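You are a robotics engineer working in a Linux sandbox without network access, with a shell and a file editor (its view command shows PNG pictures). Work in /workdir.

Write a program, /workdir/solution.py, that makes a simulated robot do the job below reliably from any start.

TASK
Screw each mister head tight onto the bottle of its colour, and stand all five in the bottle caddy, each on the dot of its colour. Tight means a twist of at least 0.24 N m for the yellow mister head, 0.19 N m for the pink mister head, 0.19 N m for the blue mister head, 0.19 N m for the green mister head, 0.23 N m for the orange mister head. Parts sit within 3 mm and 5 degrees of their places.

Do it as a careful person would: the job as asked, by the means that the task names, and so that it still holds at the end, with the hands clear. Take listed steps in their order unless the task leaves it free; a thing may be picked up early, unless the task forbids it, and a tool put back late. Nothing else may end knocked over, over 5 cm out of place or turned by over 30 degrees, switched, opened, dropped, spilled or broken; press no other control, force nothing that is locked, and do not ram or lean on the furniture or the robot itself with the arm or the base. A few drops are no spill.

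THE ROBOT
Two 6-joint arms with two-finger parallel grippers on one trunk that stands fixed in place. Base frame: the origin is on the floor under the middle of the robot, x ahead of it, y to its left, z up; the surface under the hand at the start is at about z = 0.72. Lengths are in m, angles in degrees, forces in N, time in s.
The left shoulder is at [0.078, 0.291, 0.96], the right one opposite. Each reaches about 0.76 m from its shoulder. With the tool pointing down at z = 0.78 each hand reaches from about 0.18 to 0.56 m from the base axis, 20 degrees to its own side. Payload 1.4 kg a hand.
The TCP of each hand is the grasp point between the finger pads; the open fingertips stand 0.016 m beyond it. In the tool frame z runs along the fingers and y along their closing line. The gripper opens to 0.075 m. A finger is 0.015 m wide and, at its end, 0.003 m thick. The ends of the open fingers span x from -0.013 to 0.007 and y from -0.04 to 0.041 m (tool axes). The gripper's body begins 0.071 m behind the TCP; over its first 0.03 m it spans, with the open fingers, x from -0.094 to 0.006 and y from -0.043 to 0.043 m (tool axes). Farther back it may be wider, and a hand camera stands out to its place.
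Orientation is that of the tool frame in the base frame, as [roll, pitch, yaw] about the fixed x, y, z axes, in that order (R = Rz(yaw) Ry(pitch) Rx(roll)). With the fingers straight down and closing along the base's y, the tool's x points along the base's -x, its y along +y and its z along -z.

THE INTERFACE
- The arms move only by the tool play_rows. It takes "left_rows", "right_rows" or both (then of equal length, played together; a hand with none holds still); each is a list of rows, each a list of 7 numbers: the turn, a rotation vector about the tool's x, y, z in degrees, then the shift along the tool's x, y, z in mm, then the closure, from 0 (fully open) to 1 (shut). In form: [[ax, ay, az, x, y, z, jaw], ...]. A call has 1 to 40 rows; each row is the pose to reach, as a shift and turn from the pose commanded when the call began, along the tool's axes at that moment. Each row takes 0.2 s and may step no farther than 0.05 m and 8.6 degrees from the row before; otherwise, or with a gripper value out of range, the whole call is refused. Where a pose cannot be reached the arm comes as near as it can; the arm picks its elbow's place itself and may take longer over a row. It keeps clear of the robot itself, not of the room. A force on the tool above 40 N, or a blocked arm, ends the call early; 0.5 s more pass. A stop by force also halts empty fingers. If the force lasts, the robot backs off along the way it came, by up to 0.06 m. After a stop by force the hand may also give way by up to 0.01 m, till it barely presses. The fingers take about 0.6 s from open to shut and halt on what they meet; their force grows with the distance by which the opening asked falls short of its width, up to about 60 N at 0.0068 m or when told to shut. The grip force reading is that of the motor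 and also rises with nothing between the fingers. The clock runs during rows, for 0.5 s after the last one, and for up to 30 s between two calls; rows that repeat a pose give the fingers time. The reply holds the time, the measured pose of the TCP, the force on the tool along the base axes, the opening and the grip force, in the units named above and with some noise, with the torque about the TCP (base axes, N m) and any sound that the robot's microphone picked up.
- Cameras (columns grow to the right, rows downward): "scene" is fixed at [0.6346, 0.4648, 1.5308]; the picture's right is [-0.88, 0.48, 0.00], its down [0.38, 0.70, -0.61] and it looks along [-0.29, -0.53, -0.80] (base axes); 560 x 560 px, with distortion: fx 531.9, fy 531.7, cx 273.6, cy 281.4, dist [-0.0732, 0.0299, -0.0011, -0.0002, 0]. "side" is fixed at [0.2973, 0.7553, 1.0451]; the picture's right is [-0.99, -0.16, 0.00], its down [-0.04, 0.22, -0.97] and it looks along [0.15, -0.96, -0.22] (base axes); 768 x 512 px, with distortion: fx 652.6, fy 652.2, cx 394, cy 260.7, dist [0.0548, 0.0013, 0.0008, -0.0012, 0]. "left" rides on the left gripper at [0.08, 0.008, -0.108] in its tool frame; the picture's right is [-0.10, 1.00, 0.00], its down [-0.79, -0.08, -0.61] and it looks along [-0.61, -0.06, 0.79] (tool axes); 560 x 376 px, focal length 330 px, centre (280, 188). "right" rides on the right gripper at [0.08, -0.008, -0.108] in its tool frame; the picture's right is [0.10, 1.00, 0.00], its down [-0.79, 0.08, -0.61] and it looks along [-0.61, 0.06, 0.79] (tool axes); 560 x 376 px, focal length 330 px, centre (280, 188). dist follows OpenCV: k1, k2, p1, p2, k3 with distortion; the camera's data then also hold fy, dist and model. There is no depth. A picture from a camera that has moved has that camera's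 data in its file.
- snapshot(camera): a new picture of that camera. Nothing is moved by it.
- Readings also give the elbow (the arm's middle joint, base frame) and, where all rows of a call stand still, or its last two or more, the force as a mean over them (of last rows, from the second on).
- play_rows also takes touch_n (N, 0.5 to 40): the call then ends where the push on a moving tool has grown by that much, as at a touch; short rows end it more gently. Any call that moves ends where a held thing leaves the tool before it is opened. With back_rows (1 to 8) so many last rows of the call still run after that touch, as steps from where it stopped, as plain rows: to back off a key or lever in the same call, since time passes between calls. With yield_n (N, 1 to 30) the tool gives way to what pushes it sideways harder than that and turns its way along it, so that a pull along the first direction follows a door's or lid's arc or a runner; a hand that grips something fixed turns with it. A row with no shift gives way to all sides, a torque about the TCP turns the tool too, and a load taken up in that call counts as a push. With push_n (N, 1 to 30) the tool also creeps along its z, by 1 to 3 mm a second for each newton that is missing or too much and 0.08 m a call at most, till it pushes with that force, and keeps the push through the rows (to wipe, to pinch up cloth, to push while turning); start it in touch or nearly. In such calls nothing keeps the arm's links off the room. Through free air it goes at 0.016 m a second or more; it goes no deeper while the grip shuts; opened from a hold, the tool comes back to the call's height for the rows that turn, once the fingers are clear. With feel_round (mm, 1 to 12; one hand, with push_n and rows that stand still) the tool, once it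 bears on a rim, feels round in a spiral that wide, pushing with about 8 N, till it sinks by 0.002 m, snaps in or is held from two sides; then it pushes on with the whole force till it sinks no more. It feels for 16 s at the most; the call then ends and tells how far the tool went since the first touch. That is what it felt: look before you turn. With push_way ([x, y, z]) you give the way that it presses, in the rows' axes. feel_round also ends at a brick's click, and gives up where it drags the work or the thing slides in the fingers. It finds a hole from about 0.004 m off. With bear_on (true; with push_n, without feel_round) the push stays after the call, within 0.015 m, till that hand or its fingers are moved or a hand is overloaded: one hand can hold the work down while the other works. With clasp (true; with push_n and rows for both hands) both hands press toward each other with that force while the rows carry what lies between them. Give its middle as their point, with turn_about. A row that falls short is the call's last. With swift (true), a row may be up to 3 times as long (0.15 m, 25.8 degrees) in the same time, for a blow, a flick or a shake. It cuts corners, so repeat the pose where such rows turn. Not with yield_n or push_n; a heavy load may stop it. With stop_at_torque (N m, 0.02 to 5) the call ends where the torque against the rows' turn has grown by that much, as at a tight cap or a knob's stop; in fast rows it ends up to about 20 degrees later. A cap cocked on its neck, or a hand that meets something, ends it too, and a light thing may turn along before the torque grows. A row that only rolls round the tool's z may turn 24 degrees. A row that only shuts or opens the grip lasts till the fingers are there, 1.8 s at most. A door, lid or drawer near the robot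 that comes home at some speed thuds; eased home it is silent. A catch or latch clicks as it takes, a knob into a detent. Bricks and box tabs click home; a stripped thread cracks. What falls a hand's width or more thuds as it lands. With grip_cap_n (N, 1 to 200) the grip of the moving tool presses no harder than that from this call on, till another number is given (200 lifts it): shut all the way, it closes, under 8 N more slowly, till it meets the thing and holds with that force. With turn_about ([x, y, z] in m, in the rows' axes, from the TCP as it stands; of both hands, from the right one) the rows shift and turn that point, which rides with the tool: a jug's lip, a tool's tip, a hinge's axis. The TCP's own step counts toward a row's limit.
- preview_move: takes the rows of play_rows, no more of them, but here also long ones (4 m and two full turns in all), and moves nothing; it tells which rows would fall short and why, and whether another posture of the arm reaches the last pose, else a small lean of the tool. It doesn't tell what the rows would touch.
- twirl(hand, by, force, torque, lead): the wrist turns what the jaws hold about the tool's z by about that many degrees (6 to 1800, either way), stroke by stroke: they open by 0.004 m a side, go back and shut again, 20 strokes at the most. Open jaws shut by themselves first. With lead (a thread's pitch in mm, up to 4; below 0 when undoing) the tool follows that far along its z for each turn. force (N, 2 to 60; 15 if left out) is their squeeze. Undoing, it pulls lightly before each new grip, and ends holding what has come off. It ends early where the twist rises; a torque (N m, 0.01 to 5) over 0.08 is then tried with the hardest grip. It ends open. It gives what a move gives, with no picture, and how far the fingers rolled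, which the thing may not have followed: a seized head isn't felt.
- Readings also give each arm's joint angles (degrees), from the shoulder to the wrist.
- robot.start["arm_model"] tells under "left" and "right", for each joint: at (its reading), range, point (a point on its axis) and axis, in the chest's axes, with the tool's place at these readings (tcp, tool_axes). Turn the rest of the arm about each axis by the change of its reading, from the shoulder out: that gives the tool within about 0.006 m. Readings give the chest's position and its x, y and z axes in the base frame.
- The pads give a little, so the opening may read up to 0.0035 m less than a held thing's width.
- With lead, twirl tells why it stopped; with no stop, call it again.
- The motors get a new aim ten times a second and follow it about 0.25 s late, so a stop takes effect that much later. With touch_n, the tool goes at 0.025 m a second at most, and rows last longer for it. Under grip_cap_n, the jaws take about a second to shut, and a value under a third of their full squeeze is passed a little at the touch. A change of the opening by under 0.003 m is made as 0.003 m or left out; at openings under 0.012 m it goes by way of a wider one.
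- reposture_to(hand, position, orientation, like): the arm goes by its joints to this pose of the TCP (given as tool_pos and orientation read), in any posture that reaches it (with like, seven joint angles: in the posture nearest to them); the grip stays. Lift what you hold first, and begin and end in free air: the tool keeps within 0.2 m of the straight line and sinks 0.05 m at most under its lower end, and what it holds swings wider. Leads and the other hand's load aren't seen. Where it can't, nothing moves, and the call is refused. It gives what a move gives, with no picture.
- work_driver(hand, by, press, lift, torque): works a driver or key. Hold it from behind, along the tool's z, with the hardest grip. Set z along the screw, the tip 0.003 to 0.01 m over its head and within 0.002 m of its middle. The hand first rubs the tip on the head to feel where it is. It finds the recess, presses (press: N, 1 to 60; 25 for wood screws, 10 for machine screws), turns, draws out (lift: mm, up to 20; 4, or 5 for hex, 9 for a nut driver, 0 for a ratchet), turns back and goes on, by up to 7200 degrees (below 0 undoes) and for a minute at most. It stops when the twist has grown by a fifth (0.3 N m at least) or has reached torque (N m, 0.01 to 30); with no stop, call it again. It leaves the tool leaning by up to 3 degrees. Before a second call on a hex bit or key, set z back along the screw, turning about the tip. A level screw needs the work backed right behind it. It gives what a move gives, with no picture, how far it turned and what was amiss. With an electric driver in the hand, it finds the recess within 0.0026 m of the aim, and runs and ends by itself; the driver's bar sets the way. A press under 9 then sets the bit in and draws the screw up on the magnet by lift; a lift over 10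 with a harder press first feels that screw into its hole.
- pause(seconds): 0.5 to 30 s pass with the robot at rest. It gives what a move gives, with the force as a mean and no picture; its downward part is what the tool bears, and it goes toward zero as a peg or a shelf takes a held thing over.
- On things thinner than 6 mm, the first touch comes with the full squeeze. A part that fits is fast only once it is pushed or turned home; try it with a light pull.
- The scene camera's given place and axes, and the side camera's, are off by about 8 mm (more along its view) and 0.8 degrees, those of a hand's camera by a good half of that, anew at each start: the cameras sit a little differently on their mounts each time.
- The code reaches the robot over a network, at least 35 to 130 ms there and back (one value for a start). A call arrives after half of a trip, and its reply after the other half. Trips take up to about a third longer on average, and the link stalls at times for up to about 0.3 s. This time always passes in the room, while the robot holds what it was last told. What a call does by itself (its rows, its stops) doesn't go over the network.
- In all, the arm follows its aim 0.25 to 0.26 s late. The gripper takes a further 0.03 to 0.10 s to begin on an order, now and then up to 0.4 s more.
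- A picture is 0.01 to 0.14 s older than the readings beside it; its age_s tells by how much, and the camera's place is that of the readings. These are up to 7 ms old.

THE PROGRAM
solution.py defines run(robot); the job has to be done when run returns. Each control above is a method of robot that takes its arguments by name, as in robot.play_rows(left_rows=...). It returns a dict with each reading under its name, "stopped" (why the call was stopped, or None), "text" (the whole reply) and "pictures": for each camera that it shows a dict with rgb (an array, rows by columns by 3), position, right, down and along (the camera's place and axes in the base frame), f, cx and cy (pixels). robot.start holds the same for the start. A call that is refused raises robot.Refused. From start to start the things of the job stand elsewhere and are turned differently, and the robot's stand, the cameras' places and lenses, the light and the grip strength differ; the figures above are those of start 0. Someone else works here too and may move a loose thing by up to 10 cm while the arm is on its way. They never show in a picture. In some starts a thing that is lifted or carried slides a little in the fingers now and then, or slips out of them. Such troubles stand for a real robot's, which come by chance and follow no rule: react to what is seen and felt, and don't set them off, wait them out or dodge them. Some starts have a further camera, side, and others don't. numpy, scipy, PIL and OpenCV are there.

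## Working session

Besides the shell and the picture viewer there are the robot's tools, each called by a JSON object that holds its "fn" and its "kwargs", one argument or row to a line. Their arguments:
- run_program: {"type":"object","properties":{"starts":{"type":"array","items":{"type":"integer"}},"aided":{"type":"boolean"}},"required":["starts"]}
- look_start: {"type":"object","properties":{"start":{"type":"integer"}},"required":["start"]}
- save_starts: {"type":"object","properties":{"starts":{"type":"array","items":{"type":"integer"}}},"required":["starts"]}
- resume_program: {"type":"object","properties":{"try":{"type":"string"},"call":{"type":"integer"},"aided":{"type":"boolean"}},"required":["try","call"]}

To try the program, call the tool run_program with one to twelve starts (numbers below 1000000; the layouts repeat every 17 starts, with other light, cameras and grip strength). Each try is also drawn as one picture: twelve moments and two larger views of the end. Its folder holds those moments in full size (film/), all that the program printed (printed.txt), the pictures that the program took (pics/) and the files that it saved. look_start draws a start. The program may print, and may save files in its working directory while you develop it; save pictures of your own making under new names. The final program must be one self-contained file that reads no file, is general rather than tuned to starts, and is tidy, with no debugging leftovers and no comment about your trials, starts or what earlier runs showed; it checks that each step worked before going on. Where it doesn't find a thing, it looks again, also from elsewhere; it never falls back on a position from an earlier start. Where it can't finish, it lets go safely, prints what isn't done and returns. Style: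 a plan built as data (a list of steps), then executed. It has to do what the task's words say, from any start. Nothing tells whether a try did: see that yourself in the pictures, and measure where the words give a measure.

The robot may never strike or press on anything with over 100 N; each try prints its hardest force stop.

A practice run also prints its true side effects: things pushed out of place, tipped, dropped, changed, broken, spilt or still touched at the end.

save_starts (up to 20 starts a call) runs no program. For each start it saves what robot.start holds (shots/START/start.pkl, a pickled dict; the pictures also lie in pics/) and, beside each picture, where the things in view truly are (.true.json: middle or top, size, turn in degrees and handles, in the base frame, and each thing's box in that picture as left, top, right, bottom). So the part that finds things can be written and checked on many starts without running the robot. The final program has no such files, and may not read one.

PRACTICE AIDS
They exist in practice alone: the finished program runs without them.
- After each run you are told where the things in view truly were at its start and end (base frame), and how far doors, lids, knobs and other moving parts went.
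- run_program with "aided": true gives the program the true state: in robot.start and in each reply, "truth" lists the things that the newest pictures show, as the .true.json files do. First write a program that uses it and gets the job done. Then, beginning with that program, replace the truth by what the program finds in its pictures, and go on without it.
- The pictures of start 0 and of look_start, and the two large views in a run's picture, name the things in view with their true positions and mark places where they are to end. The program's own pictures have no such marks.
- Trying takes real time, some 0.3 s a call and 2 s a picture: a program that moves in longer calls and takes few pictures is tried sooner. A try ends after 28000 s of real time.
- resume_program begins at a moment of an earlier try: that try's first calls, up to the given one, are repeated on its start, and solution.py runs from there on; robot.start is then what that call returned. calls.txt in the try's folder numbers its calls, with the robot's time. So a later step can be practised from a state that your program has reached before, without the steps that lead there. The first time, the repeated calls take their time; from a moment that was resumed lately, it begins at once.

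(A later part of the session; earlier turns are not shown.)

```bash
cd /workdir; cat src/d_arm.py src/e_world.py
```

```text
# ---------------------------------------------------------------- moving

OPEN = 0.075
ROW_SHIFT, ROW_TURN, ROWS_PER_CALL = 0.03, 7.5, 22
AWKWARD, TOO_COSTLY = 2, 6
ARMS_APART = 0.012    # the robot itself keeps its arms about this far from each other
SIGHT_LINE = np.linspace([0, 0, -0.06, 0.03], [0, 0, -0.2, 0.01], 8)


def count_rows(poses, stride, degrees=ROW_TURN):
    """How many rows of at most this stride a smooth path through the poses needs."""
    steps = step_between(poses[:-1], poses[1:])
    longest = np.maximum(norm(steps[:, :3], axis=1) / stride, norm(steps[:, 3:], axis=1) / degrees).max()
    return max(1, math.ceil(longest * len(steps)))


def straining(margin):
    """A cost that is 1 at a joint's limit."""
    return np.exp(np.minimum(-margin / 4, 5))


def crowding(gap):
    """A cost that is 1 at a touch."""
    return np.exp(np.minimum(-gap / 0.004, 5))


class Arm:
    """One arm with its hand and camera. Its poses and joint angles are true ones, not readings."""

    def __init__(self, world, name):
        self.world, self.name, self.side = world, name, 1 if name == "left" else -1
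        self.given_mount = inv(self.read_pose()) @ camera_pose(world.reply["pictures"][name])
        self.shoulder, self.white = shift(0.06, 0.3 * self.side, 0.96), None
        self.calibrate(np.zeros(len(CALIBRATION_SLACK)))
        self.jaw = float(np.clip(1 - self.opening / OPEN, 0, 1))
        self.load = self.grip = self.how = None    # the thing held, the tool's pose in its frame, the grasp
        self.home = shift(0.25, 0.4 * self.side, 0.98) @ pointing(0)

    def calibrate(self, calibration):
        self.calibration, self.offsets = calibration, calibration[:6]
        self.mount = moved(self.given_mount, calibration[6:12])
        self.seat = moved(self.shoulder, calibration[12:]) @ inv(self.shoulder)

    def reading(self, key):
        return np.array(self.world.reply[f"{self.name}_{key}"])

    def read_pose(self):
        return make_pose(self.reading("tool_pos"), Rotation.from_euler("xyz", self.reading("orientation"), True))

    @property
    def other(self):
        return self.world.right if self.side == 1 else self.world.left

    @property
    def opening(self):
        return float(self.reading("gripper_width"))

    def joints(self, tool=None):
        if tool is None:
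            return solve_joints(self.side, self.read_pose()) + self.offsets
        return solve_joints(self.side, inv(self.seat) @ tool)

    def pose(self, joints=None):
        return self.seat @ link_poses(self.side, self.joints() if joints is None else joints)[-1]

    def margin(self, joints):
        """How far the readings are from the ends of their ranges, or the joints themselves from their stops."""
        return np.minimum(joint_margin(joints - self.offsets),
                          joint_margin(solve_joints(self.side, self.pose(joints))) + 2)

    def balls(self, joints, opening=None, loaded=True):
        """Balls (centre and radius) round the hand, the links and the load."""
        *links, tool = link_poses(self.side, joints)
        groups = [(tool, hand_balls(self.opening if opening is None else opening)), *zip(links, LINK_BALLS)]
        if loaded and self.load:
            groups.append((tool @ inv(self.grip), self.load.shape.balls))
        return np.concatenate([placed_balls(self.seat @ pose, balls) for pose, balls in groups], -2)

    def clearance(self, joints):
        """The least gap between the arm with its load and everything else."""
        balls = self.balls(joints)
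        return np.minimum(self.world.room_for(balls), self.apart(balls, self.other.joints()))

    def apart(self, balls, other_joints, loaded=True):
        return ball_distance(balls, self.other.balls(other_joints, loaded=loaded)) - ARMS_APART

    def strain(self, tools, opening, ignore):
        """What the tool poses cost, for being near the joints' limits and near things."""
        joints = self.joints(tools)
        cost = straining(self.margin(joints))
        within = cost < 3
        cost[within] += crowding(self.world.room_for(self.balls(joints[within], opening, loaded=False), ignore))
        return cost + 100 * ~within

    def play(self, poses, hold=0, **options):
        """Leads the tool through the poses, a row each; returns why it was stopped, or None."""
        readings = link_poses(self.side, self.joints(poses) - self.offsets)[-1]
        chunks = np.array_split(readings, math.ceil(len(readings) / ROWS_PER_CALL))
        for chunk in chunks:
            steps = step_between(np.eye(4), inv(self.read_pose()) @ chunk)
            lead_in = count_rows(np.array([self.read_pose(), chunk[0]]), ROW_SHIFT, 8.4)
            steps = np.vstack([np.linspace(0, steps[0], lead_in + 1)[1:-1], steps])
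            rows = np.c_[steps[:, 3:], 1000 * steps[:, :3], np.full(len(steps), self.jaw)].tolist()
            rows += rows[-1:] * hold * (chunk is chunks[-1])
            stopped = self.world.call("play_rows", **{f"{self.name}_rows": rows}, **options)
            if stopped:
                return stopped
        return None

    def follow(self, poses, hold=0, **options):
        stopped = self.play(poses, hold, **options)
        if stopped:
            raise Trouble(f"the {self.name} arm was stopped: {stopped}")
        if "would meet the other arm" in self.world.reply["text"]:
            raise Trouble(f"the {self.name} arm found the other one in its way")

    def line(self, *goals, stride=0.015, **options):
        """Straight moves from goal to goal; rows are `stride` apart at most."""
        if self.margin(self.joints(np.array(goals))).min() < -6:
            raise Trouble(f"the {self.name} arm cannot reach that far")
        poses = []
        for start, goal in itertools.pairwise([self.pose(), *goals]):
            step, count = step_between(start, goal), count_rows(np.array([start, goal]), stride)
            poses += [moved(start, step * (i + 1) / count) for i in range(count)]
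        self.follow(np.array(poses), 1, **options)

    def settle(self, goal, tolerance=0.0012):
        """Takes out what sag and friction leave of a move, at the load's foot if there is a load."""
        foot = inv(self.grip) if self.load else np.eye(4)
        for _ in range(5):
            error = step_between(self.pose() @ foot, goal @ foot)
            if norm(error[:2]) < tolerance and abs(error[2]) < 0.0015 and norm(error[3:]) < 1.2:
                return
            self.line(goal, stride=0.004)

    def turn_about(self, axis, degrees, feed=0.0, **options):
        """Turns the tool about the z of the pose `axis` and moves it along that by `feed`."""
        shares = np.linspace(0, 1, math.ceil(abs(degrees) / ROW_TURN) + 1)[1:]
        screw = turn(Z, degrees * shares) @ shift(z=feed * shares)
        return self.play(axis @ screw @ inv(axis) @ self.pose(), **options)

    def routes(self, goal):
        """Ways to the goal as lists of joint angles, the plainest first."""
        start, first, last = self.pose(), self.joints(), self.joints(goal)
        yield [first, last]
        for height in (0.86, 0.9, 0.94, 0.98, 1.01):
            leave, arrive = (self.joints(shift(z=max(0, height - pose[2, 3])) @ pose) for pose in (start, goal))
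            yield from ([first, leave, last], [first, arrive, last], [first, leave, arrive, last])
        dice = np.random.default_rng(0)
        for spread in np.linspace(5, 45, 380):
            detour = spread * dice.normal([0, -0.5, -0.5, 0, 0, 0], 0.8, (2, 6))    # shoulder and elbow tend to lift
            yield [first, first + (last - first) * 0.2 + detour[0], last + (first - last) * 0.2 + detour[1], last]

    def way_to(self, goal, tries=400):
        """The first route that keeps clear of the things, the trunk and the other arm, or one that nearly does."""
        ends = np.array([self.joints(), self.joints(goal)])
        gaps, least_margin = self.clearance(ends), min(1, *self.margin(ends)) - 0.5
        best, best_lack = None, -0.008
        for route in itertools.islice(self.routes(goal), tries if self.margin(ends[1]) > -6 else 0):
            path = np.vstack([np.linspace(a, b, 2 + int(abs(b - a).max() / 3)) for a, b in itertools.pairwise(route)])
            poses = self.pose(path)
            if self.margin(self.joints(poses)).min() < least_margin:
                continue
            walked = np.r_[0, np.cumsum(norm(np.diff(poses[:, :3, 3], axis=0), axis=1))]
            wanted = np.minimum(0.02, np.minimum(gaps[0] + 0.1 * walked, gaps[1] + 0.1 * (walked[-1] - walked)))
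            lack = (self.clearance(path) - wanted).min()
            if lack > best_lack:
                best, best_lack = route, lack
            if lack > -0.001:
                break
        return best

    def travel(self, goal):
        """A move through free air."""
        route = self.way_to(goal)
        if route is None:
            raise Trouble(f"the {self.name} arm finds no free way")
        legs = [np.linspace(a, b, 1 + count_rows(self.pose(np.linspace(a, b, 12)), ROW_SHIFT))[1:]
                for a, b in itertools.pairwise(route) if abs(b - a).max() > 0.05]
        if legs:
            self.follow(self.pose(np.vstack(legs)), 1)

    def park(self):
        if norm(step_between(self.pose(), self.home) / ([0.02] * 3 + [8] * 3)) > 1:
            self.travel(self.home)

    def open(self, opening=OPEN):
        self.jaw = 1 - opening / OPEN
        if abs(self.opening - opening) > 0.002:
            self.world.call("play_rows", **{f"{self.name}_rows": [[0] * 6 + [self.jaw]]})

    def shut(self, force):
        self.jaw = 1.0
        self.world.call("play_rows", **{f"{self.name}_rows": [[0] * 6 + [1.0]] * 2}, grip_cap_n=force)

    def hold(self, thing, how):
        self.load, self.grip, self.how = thing, inv(thing.pose) @ self.pose(), how
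        thing.holder, thing.support, thing.slack = self, None, IN_HAND

    def release(self):
        thing, self.load, self.grip = self.load, None, None
        thing.holder, thing.fallen = None, tilt_of(thing.pose) > 45
        thing.slack = PERCHED if thing.kind == "head" or thing.fallen else ON_TABLE
        return thing

    def view(self):
        picture = self.world.robot.snapshot(camera=self.name)["pictures"][self.name]
        return View(self, picture, self.other)

    def watch(self, point, tried, ignore=(), passing=()):
        """Goes where the camera sees the point well, if it can, and tells whether it did.

        The view is from another side than the directions in `tried` and is added to them.
        It leaves room for the other hand to come to the poses `passing`.
        """
        heading, slant, roll, distance = (a.ravel() for a in np.meshgrid(
            np.arange(-180, 180, 15), (20, 32, 44, 56, 68), (-50, -25, 0, 25, 50), (0.2, 0.25, 0.3, 0.36)))
        sights = shift(*point) @ pointing(heading, slant)
        tools = sights @ shift(z=-distance) @ turn(Z, roll) @ turn(Y, 22) @ shift(*-self.mount[:3, 3])
        joints = self.joints(tools)
        cost = straining(self.margin(joints)) + 3 * distance + abs(slant - 48) / 100
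        cost += abs(joints - self.joints(self.home))[:, 0] / 200
        for direction in tried:
            cost += np.maximum(sights[:, :3, 2] @ direction, 0) ** 4
        best = np.argsort(cost)[:900]
        line = placed_balls(sights[best], SIGHT_LINE)
        free = np.minimum(ball_distance(line, self.other.balls(self.other.joints(), loaded=False)),
                          self.world.room_for(line, ignore))
        gap = self.clearance(joints[best])
        for pose in passing:
            gap = np.minimum(gap, self.apart(self.balls(joints[best]), self.other.joints(pose)))
        cost[best] += crowding((gap - 0.015) / 3) - 25 * np.minimum(free, 0) + TOO_COSTLY * (gap < 0.01)
        for k in best[np.argsort(cost[best])][:30]:
            if cost[k] < TOO_COSTLY and self.way_to(tools[k], 16):
                self.travel(tools[k])
                print("   watch", self.name, cost[k].round(2), heading[k], slant[k], roll[k], distance[k])
                tried.append(sights[k, :3, 2])
                return True
        return False


# ---------------------------------------------------------------- knowing where things are

# Tool poses (x, y, z, heading, pitch, roll) that cover the table and turn every joint far enough to calibrate it.
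SCAN = {"left": [(0.27, 0.34, 0.98, -110, -10, 5), (0.35, 0.21, 0.98, -65, 5, 15), (0.32, -0.01, 1.03, -135, -25, 30),
                 (0.40, -0.05, 0.97, -85, 30, -10), (0.30, -0.04, 1.00, 50, -10, -5),
                 (0.38, 0.05, 0.99, 50, -25, -25), (0.43, 0.18, 0.95, 90, 10, -5), (0.36, 0.18, 0.98, 0, 15, 0)],
        "right": [(0.28, -0.19, 0.96, -30, -15, 15), (0.38, -0.14, 0.95, -10, 35, -30), (0.31, 0.03, 0.96, 5, 10, 30),
                  (0.44, -0.09, 0.95, 50, 5, -15), (0.39, 0.00, 0.99, 110, 5, -15), (0.45, -0.07, 0.96, 120, 5, -10),
                  (0.30, -0.18, 0.96, 100, -25, -30)]}
SCAN_OFFSETS = ((0, 0, 0), (0.05, 0, -0.01), (-0.04, 0, 0.02))
UNEXPLORED = [0.55, 0, 0.79, 0.4, 0.6, 0.08, 0.01]


class World:
    """The robot, its latest readings and what is known of the things on the table."""

    def __init__(self, robot):
        self.robot, self.reply = robot, robot.start
        self.left, self.right = Arm(self, "left"), Arm(self, "right")
        self.arms, self.fixed_blocks = (self.left, self.right), TRUNK
        self.things, self.cells, self.area = {}, {}, []    # area: the corners of where the things were set out
        self.lost = [Thing(kind, colour, shape(colour), standing(WORK_AREA.mean(0)), slack) for colour in TIGHT
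                     for kind, shape, slack in (("bottle", bottle_shape, ON_TABLE), ("head", head_shape, PERCHED))]
        self.scan_offsets, self.dice = itertools.cycle(SCAN_OFFSETS), np.random.default_rng(0)
        self.cost_limit = TOO_COSTLY

    def the(self, kind, colour=None):
        if (kind, colour) not in self.things:
            raise Trouble(f"the {kind} has not been found")
        return self.things[kind, colour]

    def add(self, thing):
        self.things[thing.key] = thing
        self.lost = [other for other in self.lost if other is not thing]
        return thing

    def exchange(self, old, new):
        self.things = {thing.key: thing for thing in [*self.things.values(), *new] if thing not in old}

    def lose(self, thing, why="is not where it was"):
        """Forgets where the thing is, and returns the trouble to raise for that."""
        self.lost.append(self.things.pop(thing.key))
        thing.support = None
        return Trouble(f"{thing} {why}")

    def seated(self, colour):
        """Whether the head of that colour sits on its bottle's neck."""
        offset = (inv(self.the("bottle", colour).pose) @ self.the("head", colour).pose)[:3, 3]
        return norm(offset[:2]) < 0.011 and abs(offset[2] - COLLAR_TIGHT) < 0.009

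    def call(self, control, **arguments):
        """Runs a control, keeps its readings and returns why it was stopped, or None."""
        try:
            self.reply = getattr(self.robot, control)(**arguments)
        except self.robot.Refused as refusal:
            raise Trouble(f"a move was refused: {refusal}") from refusal
        for arm in filter(lambda arm: arm.load, self.arms):
            arm.load.pose = arm.pose() @ inv(arm.grip)
            if arm.opening < arm.how.width / 2:
                raise self.lose(arm.release(), f"slipped out of the {arm.name} hand")
        return self.reply["stopped"]

    def room_beside(self, balls, ignore=()):
        """The least gap between sets of balls (..., n, 4) and the things that stand still."""
        centres = balls[..., :3]
        distance = block_distance(self.fixed_blocks, centres)
        for thing in self.things.values():
            if thing not in ignore and not thing.holder:
                local = apply(inv(thing.pose), centres)
                near = norm(local, axis=-1) < 0.24
                distance[near] = np.minimum(distance[near], block_distance(thing.shape.blocks, local[near]))
        return (distance - balls[..., 3]).min(-1, initial=1)

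    def room_for(self, balls, ignore=()):
        """The same with the table, which counts as rising where unknown things may stand: behind and beside."""
        x, y, z, radius = np.moveaxis(balls, -1, 0)
        known = np.array([*(self.area or WORK_AREA), *(thing.xy for thing in self.things.values() if not thing.holder)])
        beyond = np.maximum(x - known[:, 0].max(), np.maximum(y - known[:, 1].max(), known[:, 1].min() - y))
        height = z - radius - TABLE - np.clip(beyond - 0.06, 0, 0.13)
        return np.minimum(height.min(-1, initial=1), self.room_beside(balls, ignore))

    @contextlib.contextmanager
    def keeping_out_of(self, block):
        self.fixed_blocks = np.vstack([TRUNK, block])
        try:
            yield
        finally:
            self.fixed_blocks = TRUNK

    def free_arms(self):
        return [arm for arm in self.arms if not arm.load]

    def scan(self):
        """Pictures of the whole table by the free hands, each time from slightly other places."""
        views, offset = [], next(self.scan_offsets)
        with self.keeping_out_of(UNEXPLORED):
            for arm in self.free_arms():
                arm.other.park()
                arm.open()
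                for *position, heading, pitch, roll in SCAN[arm.name]:
                    pose = shift(*np.add(position, offset)) @ pointing(heading, pitch) @ turn(X, -roll)
                    if arm.margin(arm.joints(pose)) > 3 and arm.way_to(pose):
                        arm.travel(pose)
                        views.append(arm.view())
                if arm.white is None:
                    arm.white = white_point([view.rgb for view in views if view.arm is arm])
        return views

    def survey(self):
        """Finds the things as they were set out, and calibrates both arms and their cameras."""
        views = []
        for _ in SCAN_OFFSETS:
            views += self.scan()
            self.discover(views)
            seen = fit(views, list(self.things.values()), (60, 24, 8), calibrate=True)
            for thing in set(self.things.values()) - seen:
                self.lose(thing)
            self.lost = [thing for thing in self.lost if thing.kind != "caddy"]
            if not self.lost and ("caddy", None) in self.things:
                break
        places = [thing.xy for thing in (self.the("caddy"), *self.things.values())]
        self.area = [np.min(places, 0) - 0.005, np.max(places, 0)]
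        posts = np.array([thing.xy for thing in self.things.values() if thing.kind == "head"])
        if len(posts):
            self.add(Thing("stand", None, stand_shape(posts - posts.mean(0)), standing(posts.mean(0))))

    def discover(self, views):
        """Adds each missing thing, upright, where most of the views agree on it."""
        if ("caddy", None) not in self.things:
            score, pose, self.cells = max((caddy_candidate(view) for view in views), key=lambda c: c[0])
            if score > MATCHED:
                self.add(Thing("caddy", None, caddy_shape(self.cells), pose))
        for thing in self.lost:
            found = [c for c in (best_candidate([view], thing) for view in views) if c[0] > MATCHED]
            if found:
                scores, poses = (np.array(column) for column in zip(*found))
                agree = norm(poses[:, None, :2, 3] - poses[:, :2, 3], axis=2) < 0.04
                agree &= abs(wrap(yaw_of(poses)[:, None] - yaw_of(poses))) < 12
                thing.pose = poses[(agree @ (scores - 0.45) + 0.1 * scores).argmax()]
                self.add(thing)

    def look(self, *arms, wanted=()):
        """Takes a picture with each arm and returns the things seen in them.

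        Those that are wanted or held are brought up to date, others only where they have been moved.
        """
        views, things = [arm.view() for arm in arms], list(self.things.values())
        before = {thing: thing.pose for thing in things}
        seen = fit(views, things, (28, 8))
        missed = [thing for thing in things if thing not in seen and thing.colour
                  and not (thing.holder or thing.support or thing.fallen)
                  and (thing in wanted or thing.kind != "head" and any(self.in_plain_view(v, thing) for v in views))]
        if [thing for thing in missed if self.find_again(views, thing)]:
            seen |= fit(views, things, (14, 6), least_edges=45)
        displaced = {thing for thing in seen if norm(thing.xy - before[thing][:2, 3]) > 0.015}
        updated = {thing for thing in seen if thing.holder or thing in wanted or thing in displaced}
        for thing in things:
            if thing not in updated and thing.support not in updated:
                thing.pose = before[thing]
        for thing in displaced & set(wanted):
            if thing.kind == "head" and not (thing.holder or thing.fallen):
                self.follow_stand(thing, before[thing])
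        for arm in self.arms:
            if arm.load in seen:
                arm.grip = inv(arm.load.pose) @ arm.pose()
        return seen

    def follow_stand(self, head, old_pose):
        """A head found upright away from its post has gone there with the stand and the heads still in it."""
        stand = self.the("stand")

        def on_post(pose):
            return block_distance(stand.shape.blocks, (inv(stand.pose) @ pose)[:3, 3]) < 0

        if on_post(old_pose) and not on_post(head.pose):
            others = [thing for thing in self.things.values()
                      if thing.kind == "head" and not thing.holder and on_post(thing.pose)]
            for thing in [stand, *others]:
                thing.pose = shift(*head.xy - old_pose[:2, 3]) @ thing.pose

    def in_plain_view(self, view, thing):
        mask = view.open_for(thing, self.things.values())
        return match(view, thing.shape, thing.pose, thing.colour, mask, 0)[0] is not None

    @staticmethod
    def find_again(views, thing):
        """Searches the views for a thing that stands elsewhere, and moves it there if it is found."""
        score, pose = best_candidate(views, thing, near=thing.xy)
        if score > 0.62:
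            thing.pose = pose
        return score > 0.62

    def viewpoints(self, point, ignore=()):
        """Takes the free hands to four views of the point, one after the other, and yields the arm each time."""
        tried, arms = [], sorted(self.free_arms(), key=lambda arm: -arm.side * point[1])
        for arm in (arm for arm in arms for _ in range(4 // len(arms))):
            arm.other.park()
            arm.open()
            if arm.watch(point, tried, ignore):
                yield arm

    def search(self, thing, *along):
        """Looks for a thing, and others along with it, from several sides."""
        for arm in self.viewpoints(thing.pose[:3, 3] + [0, 0, 0.03], [thing]):
            if self.look(arm, wanted=[thing, *along]) >= {thing, *along}:
                return
        raise self.lose(thing)

    def locate(self, thing):
        """Finds a lost thing anywhere on the table, however it lies."""
        for arm in self.arms:
            arm.park()
        views, others = self.scan(), list(self.things.values())
        if thing.kind == "caddy":
            group = [thing, *(other for other in others if other.support)]
            if thing in fit(views, group, (130, 60, 24, 8), hiding=set(others) - set(group)):
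                return self.add(thing)
        bottle, last_seen = self.things.get(("bottle", thing.colour)), np.array([*thing.xy, TABLE + 0.04])
        if bottle and not bottle.holder and not fit(views, [bottle], (28, 8), hiding=set(others) - {bottle}):
            raise self.lose(bottle)    # a falling head may knock it over
        for spot in [*colour_spots(views, thing.colour, last_seen, others), last_seen] if thing.colour else ():
            with self.keeping_out_of([*spot, 0.07, 0.07, 0.04, 0.07]):
                views = [arm.view() for arm in self.viewpoints(spot)]
            for closer in colour_spots(views, thing.colour, spot, others)[:1]:
                share, pose = recognise(views, thing, closer, others)
                print("   recognise", thing, share, pose[:3, 3], tilt_of(pose))
                if share > OUTLINED:
                    thing.pose, thing.slack, thing.fallen = pose, PERCHED, tilt_of(pose) > 12
                    return self.add(thing)
        raise Trouble(f"{thing} was not found")
```

```bash
cd /workdir; cat src/f_carry.py
```

```text
# ---------------------------------------------------------------- picking and placing

# The height on a thing's axis that the fingers aim at and how far short of it they stay, their opening before,
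# the squeeze, the width they should find, and the headings and pitches of the tool that leave them room.
Grasp = namedtuple("Grasp", "height short opening force width headings pitches")
NECK = Grasp(0.08, 0, 0.06, 40, 0.031, range(0, 360, 20), range(-80, 121, 10))
BODY = Grasp(0.04, 0, OPEN, 40, 0.056, range(0, 360, 20), range(-110, -39, 10))
SHROUD = Grasp(0.0405, 0, 0.042, 60, 0.018, (0, 180), range(-90, 121, 10))
COLLAR = Grasp(0.004, 0.008, 0.04, 60, 0.03, range(95, 266, 10), range(-115, -44, 10))
COLLAR_REVERSED = COLLAR._replace(headings=(60, 75, 90, -60, -75, -90), pitches=(85, 95, 105))
TUBES = [Grasp(height, 0.008, 0.018, 25, 0.0035, range(0, 360, 20), [*range(-165, -74, 15), *range(95, 181, 17)])
         for height in (-0.03, -0.053)]

# The first grasp is that for an upright thing; the others are for one that has fallen.
GRASPS = {"bottle": [NECK, BODY], "head": [SHROUD, COLLAR, COLLAR_REVERSED]}
GRASPS["mister"] = [how._replace(height=COLLAR_TIGHT + how.height) for how in GRASPS["head"]] + [BODY]
MISTER_TOP = GRASPS["mister"][0]
LIFT = {"bottle": 0.045, "head": 0.09, "mister": 0.045}
LYING_TILT = {"bottle": 87, "head": 99, "mister": 103}
FROM_ABOVE = (0, 10, 20, 30, 40, 50, -15)
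MEETING_SPACE = ([0.3, -0.1, 0.94], [0.45, 0.1, 1.02])
BACK_OFF = 0.055
GUARD = 18    # N of push that end a move toward a thing

Carry = namedtuple("Carry", "cost arm how grip source twist goal")


def grips_for(how, pitches):
    """Poses of the tool in the thing's frame, and a small cost for each."""
    heading, pitch = (a.ravel() for a in np.meshgrid(how.headings, pitches))
    return shift(z=how.height) @ pointing(heading, pitch) @ shift(z=-how.short), 0.005 * abs(pitch)


def visit_costs(arm, thing, poses, how, grips, twists=(0,), onto=None):
    """What it costs to lift the thing from each pose, or to set it down there: [pose, grip, twist]."""
    shares, ignore = np.array([0.3, 0.65, 1]), [thing, onto]
    raised = shift(z=LIFT[thing.kind] * shares) @ poses[:, None, None] @ turn(Z, np.outer(twists, shares))
    carried = arm.strain(raised[:, None] @ grips[:, None, None], how.width, ignore).max(-1)
    backed_off = (poses[:, None] @ grips)[:, :, None] @ shift(z=[0, -BACK_OFF / 2, -BACK_OFF])
    empty = arm.strain(backed_off, how.opening, ignore).max(-1)
    nozzle = thing.shape.balls[thing.shape.balls[:, 0] > 0.022]
    swing = crowding(arm.world.room_beside(placed_balls(raised, nozzle), ignore)).max(-1) * (not thing.fallen)
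    return carried + empty[..., None] + swing[:, None] + 0.002 * np.abs(twists)


def plan_carry(arms, thing, goals, grasps=None, dislike=None, onto=None, sources=None, source_costs=0.0,
               pitches=FROM_ABOVE):
    """The best arm and grip to take the thing from one of the sources to one of the goals, if there are any.

    Without sources it starts from where it is, and in the grip it is in if it is held.
    The shutting fingers may spin a head a little in its stand, and it may be twisted as it is lifted.
    dislike(goal, grip) adds to the cost; the goals may be `onto` another thing.
    """
    held, in_stand = sources is None and thing.holder, thing.kind == "head" and not (thing.holder or thing.fallen)
    twists, spins = ((0, 25, -25, 50, -50), (0, 15, -15)) if in_stand else ((0,), (0,))
    if sources is None:
        sources, source_costs = thing.pose @ turn(Z, spins), 0.02 * np.abs(spins)
    grasps = grasps or GRASPS[thing.kind][:None if thing.fallen else 1]
    carries = []
    for arm, how in itertools.product([held] if held else arms, grasps):
        if arm.load not in (None, thing) or held and how is not arm.how:
            continue
        if held:
            grips, picks = arm.grip[None], np.zeros((1, 1, 1))
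        else:
            grips, costs = grips_for(how, how.pitches if thing.fallen else pitches)
            steepest = np.argsort((sources[0] @ grips)[:, 2, 2])[:140]
            grips, costs = grips[steepest], costs[steepest, None] + np.reshape(source_costs, (-1, 1, 1))
            picks = visit_costs(arm, thing, sources, how, grips, twists) + costs
        best = np.argsort(picks.min((0, 2)))[:60 if thing.fallen else 16]
        picks, grips = picks[:, best], grips[best]
        places = np.zeros((1, len(grips)))
        if goals is not None:
            places = visit_costs(arm, thing, goals, how, grips, onto=onto)[..., 0]
            places += dislike(goals[:, None], grips) if dislike else 0
        totals = picks.min((0, 2)) + places.min(0)
        k = totals.argmin()
        source, twist = np.unravel_index(picks[:, k].argmin(), (len(picks), picks.shape[2]))
        carries.append(Carry(totals[k], arm, how, grips[k], sources[source], twists[twist],
                             None if goals is None else goals[places[:, k].argmin()]))
    return min(carries, key=lambda carry: carry.cost, default=Carry(math.inf, *[None] * 6))


def has_moved(thing, before):
    change = norm(thing.pose - before, axis=0)
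    return change[3] > 0.012 or change[Z if thing.kind == "bottle" else X] > math.radians(15)


def shut_on(arm, how, goal):
    """Moves the open hand in and shuts it; tells whether it found the right width, else backs off again."""
    arm.line(goal @ shift(z=-0.04), goal, stride=0.01, touch_n=GUARD)
    arm.settle(goal)
    arm.shut(how.force)
    if abs(arm.opening - how.width) < min(0.004, how.width / 2):
        return True
    arm.open(max(how.opening, min(OPEN, arm.opening + 0.01)))
    arm.line(goal @ shift(z=-BACK_OFF))
    return False


def grasp(world, thing, plan):
    """Looks at the thing from close by and shuts a hand on it; plan() gives the carry, which is returned."""
    just_found = False
    for _ in range(5):
        carry, before = plan(), thing.pose
        if carry.cost > world.cost_limit:
            raise Trouble(f"no way to carry {thing} was found")
        if thing.holder:
            return carry
        arm, how, spin = carry.arm, carry.how, inv(before) @ carry.source
        arm.other.park()
        arm.travel(carry.source @ carry.grip @ shift(z=-BACK_OFF))
        arm.open(how.opening)
        seen, just_found = thing in world.look(arm, wanted=[thing]) or just_found, False
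        if not seen:
            world.search(thing)
            just_found = True
        elif not has_moved(thing, before) and shut_on(arm, how, thing.pose @ spin @ carry.grip):
            thing.pose = thing.taken_from = thing.pose @ spin
            arm.hold(thing, how)
            return carry
    raise Trouble(f"{thing} could not be grasped")


def pick_up(world, thing, plan):
    """Grasps and lifts the thing, unless it is held already."""
    held = thing.holder
    carry = grasp(world, thing, plan)
    if not held:
        lifted = shift(z=LIFT[thing.kind]) @ thing.pose @ turn(Z, carry.twist)
        carry.arm.line(lifted @ carry.arm.grip, stride=0.012)
    return carry


def hover(arm, goal):
    arm.other.park()
    arm.travel(shift(z=LIFT[arm.load.kind]) @ goal @ arm.grip)


def lower(arm, goal):
    """Sets the load down on the goal, which is just below it."""
    arm.line(shift(z=0.003) @ goal @ arm.grip, stride=0.01)
    arm.settle(shift(z=0.003) @ goal @ arm.grip)
    arm.line(shift(z=-0.0005) @ goal @ arm.grip, stride=0.002)


def let_go(arm, height):
    """Opens the hand and backs away from a load that lies, or else stands at this height."""
    thing = arm.release()
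    if not thing.fallen:
        thing.pose = standing(thing.xy, yaw_of(thing.pose), height)
    arm.open(arm.how.opening)
    arm.line(arm.pose() @ shift(z=-BACK_OFF), stride=0.012)


def set_down(world, arm, goal):
    """Puts the load on the table and sees that it stays there."""
    thing = arm.load
    hover(arm, goal)
    world.look(arm)
    lower(arm, goal)
    let_go(arm, TABLE)
    if thing not in world.look(arm, wanted=[thing]):
        world.search(thing)


def regrasp(world, thing, plan, rests):
    """Puts the held thing down at one of the rests if plan() finds it easier to carry it on from there."""
    arm = thing.holder
    costs = visit_costs(arm, thing, rests, arm.how, arm.grip[None]).ravel()
    easiest = np.argsort(costs)[:120]
    carry = plan(sources=rests[easiest], source_costs=costs[easiest])
    if carry.cost < plan().cost:
        set_down(world, arm, carry.source)


def lying_poses(world, thing):
    """Poses in which the thing would lie free on the table, in no order."""
    roll = np.degrees(np.arctan2(thing.pose[2, 1], -thing.pose[2, 0]))
    rolls = roll + np.arange(0, 360, 45) if thing.kind == "bottle" else [90, -90]
    flat = turn(Y, LYING_TILT[thing.kind]) @ turn(Z, rolls)
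    points = apply(flat, np.vstack([part.points for part in thing.shape.parts]))
    flat = shift(*-points.mean(1).T[:2], -points[..., 2].min(1)) @ flat
    xs, ys = np.linspace(world.area[0][0] + 0.025, world.area[1][0], 8), np.linspace(-0.2, 0.2, 9)
    spots = np.reshape(np.meshgrid(xs, ys), (2, -1, 1, 1))
    poses = (standing(spots, ALL_YAWS[::2, None]) @ flat).reshape(-1, 4, 4)
    free = world.room_beside(placed_balls(poses, thing.shape.balls), [thing]) > 0.008
    return world.dice.permutation(poses[free])


def fetch(world, thing, plan):
    """Picks the thing up for the carry that plan() gives; if it has fallen awkwardly, by way of a better place."""
    if thing.fallen and (cost := plan().cost) > AWKWARD:
        rests = lying_poses(world, thing)
        lay_down = functools.partial(plan_carry, world.arms, thing, rests[:60])
        if lay_down().cost < cost:
            pick_up(world, thing, lay_down)
            regrasp(world, thing, plan, rests)
    return pick_up(world, thing, plan)


def meeting(world, giver, taker):
    """A pose in the air for the head in one hand, and a grip from above on its shroud for the other."""
    poses = shift(*world.dice.uniform(*MEETING_SPACE, (4000, 3)).T) @ scatter(world.dice, 4000, 0, 400)
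    poses, grips = (a.reshape(-1, 4, 4) for a in np.broadcast_arrays(poses[:, None], grips_for(SHROUD, [0])[0]))
    gives, takes = (tools[:, None] @ shift(z=[0, -BACK_OFF]) for tools in (poses @ giver.grip, poses @ grips))
    cost = giver.strain(gives, giver.how.opening, []).max(1) + taker.strain(takes, SHROUD.opening, []).max(1)
    best = np.argsort(cost)[:80]
    for k in best:
        gap = taker.apart(taker.balls(taker.joints(takes[k]), SHROUD.opening), giver.joints(gives[k, 0]), False)
        cost[k] += crowding((gap.min() - 0.01) / 2)
    for k in best[np.argsort(cost[best])][:20]:
        if cost[k] < TOO_COSTLY and giver.way_to(gives[k, 0], 60):
            return poses[k], grips[k]
    raise Trouble(f"no place to hand {giver.load} over was found")


def hand_over(world, head):
    """The free hand takes the head by its shroud from the one that holds it by its tube."""
    giver, taker = head.holder, head.holder.other
    taker.park()
    taker.open(SHROUD.opening)
    pose, grip = meeting(world, giver, taker)
    giver.travel(pose @ giver.grip)
    taker.travel(pose @ grip @ shift(z=-BACK_OFF))
    view = taker.view()
    mask = view.open_for(head, world.things.values())
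    head.pose = max(head.pose @ turn(Z, np.arange(0, 360, 12)),    # the round tube may have rolled in the fingers
                    key=lambda pose: match(view, head.shape, pose, head.colour, mask, 24, 2)[0] or 0)
    if head not in world.look(giver, taker) or not shut_on(taker, SHROUD, head.pose @ grip):
        raise Trouble(f"{head} could not be handed over")
    taker.hold(giver.release(), SHROUD)
    giver.open(giver.how.opening)
    giver.line(giver.pose() @ shift(z=-BACK_OFF), stride=0.012)


def line_up(world, arm, support, goal, stages):
    """Lowers the load toward goal(), a pose on the support, correcting it by both cameras.

    Each stage gives a height over the goal and how far off the load may be there.
    """
    thing, before = arm.load, support.pose
    tried = [(arm.pose() @ arm.mount)[:3, 2]]

    def tool(height):
        return shift(z=height) @ goal() @ arm.grip

    def watch():
        passing = [tool(height) for height in np.linspace(0, stages[0][0], 3)] + [tool(0) @ shift(z=-BACK_OFF)]
        arm.other.watch(goal()[:3, 3] + [0, 0, 0.04], tried, [support], passing)

    watch()
    for height, tolerance in stages:
        if abs(arm.pose() - tool(height))[2, 3] > 0.008:
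            arm.line(tool(height + 0.004), stride=0.01)
        for _ in range(6):
            arm.settle(tool(height), 0.6 * tolerance)
            seen = world.look(arm, arm.other, wanted=[support])
            if has_moved(support, before):
                raise Trouble(f"{support} has been moved")
            error = step_between(thing.pose, shift(z=height) @ goal())
            if not seen >= {thing, support}:
                watch()
            elif norm(error[:2]) < tolerance and abs(error[2]) < 0.002 and norm(error[3:5]) < 2:
                break
        else:
            raise Trouble(f"{thing} could not be lined up with {support}") if support in seen else world.lose(support)
```

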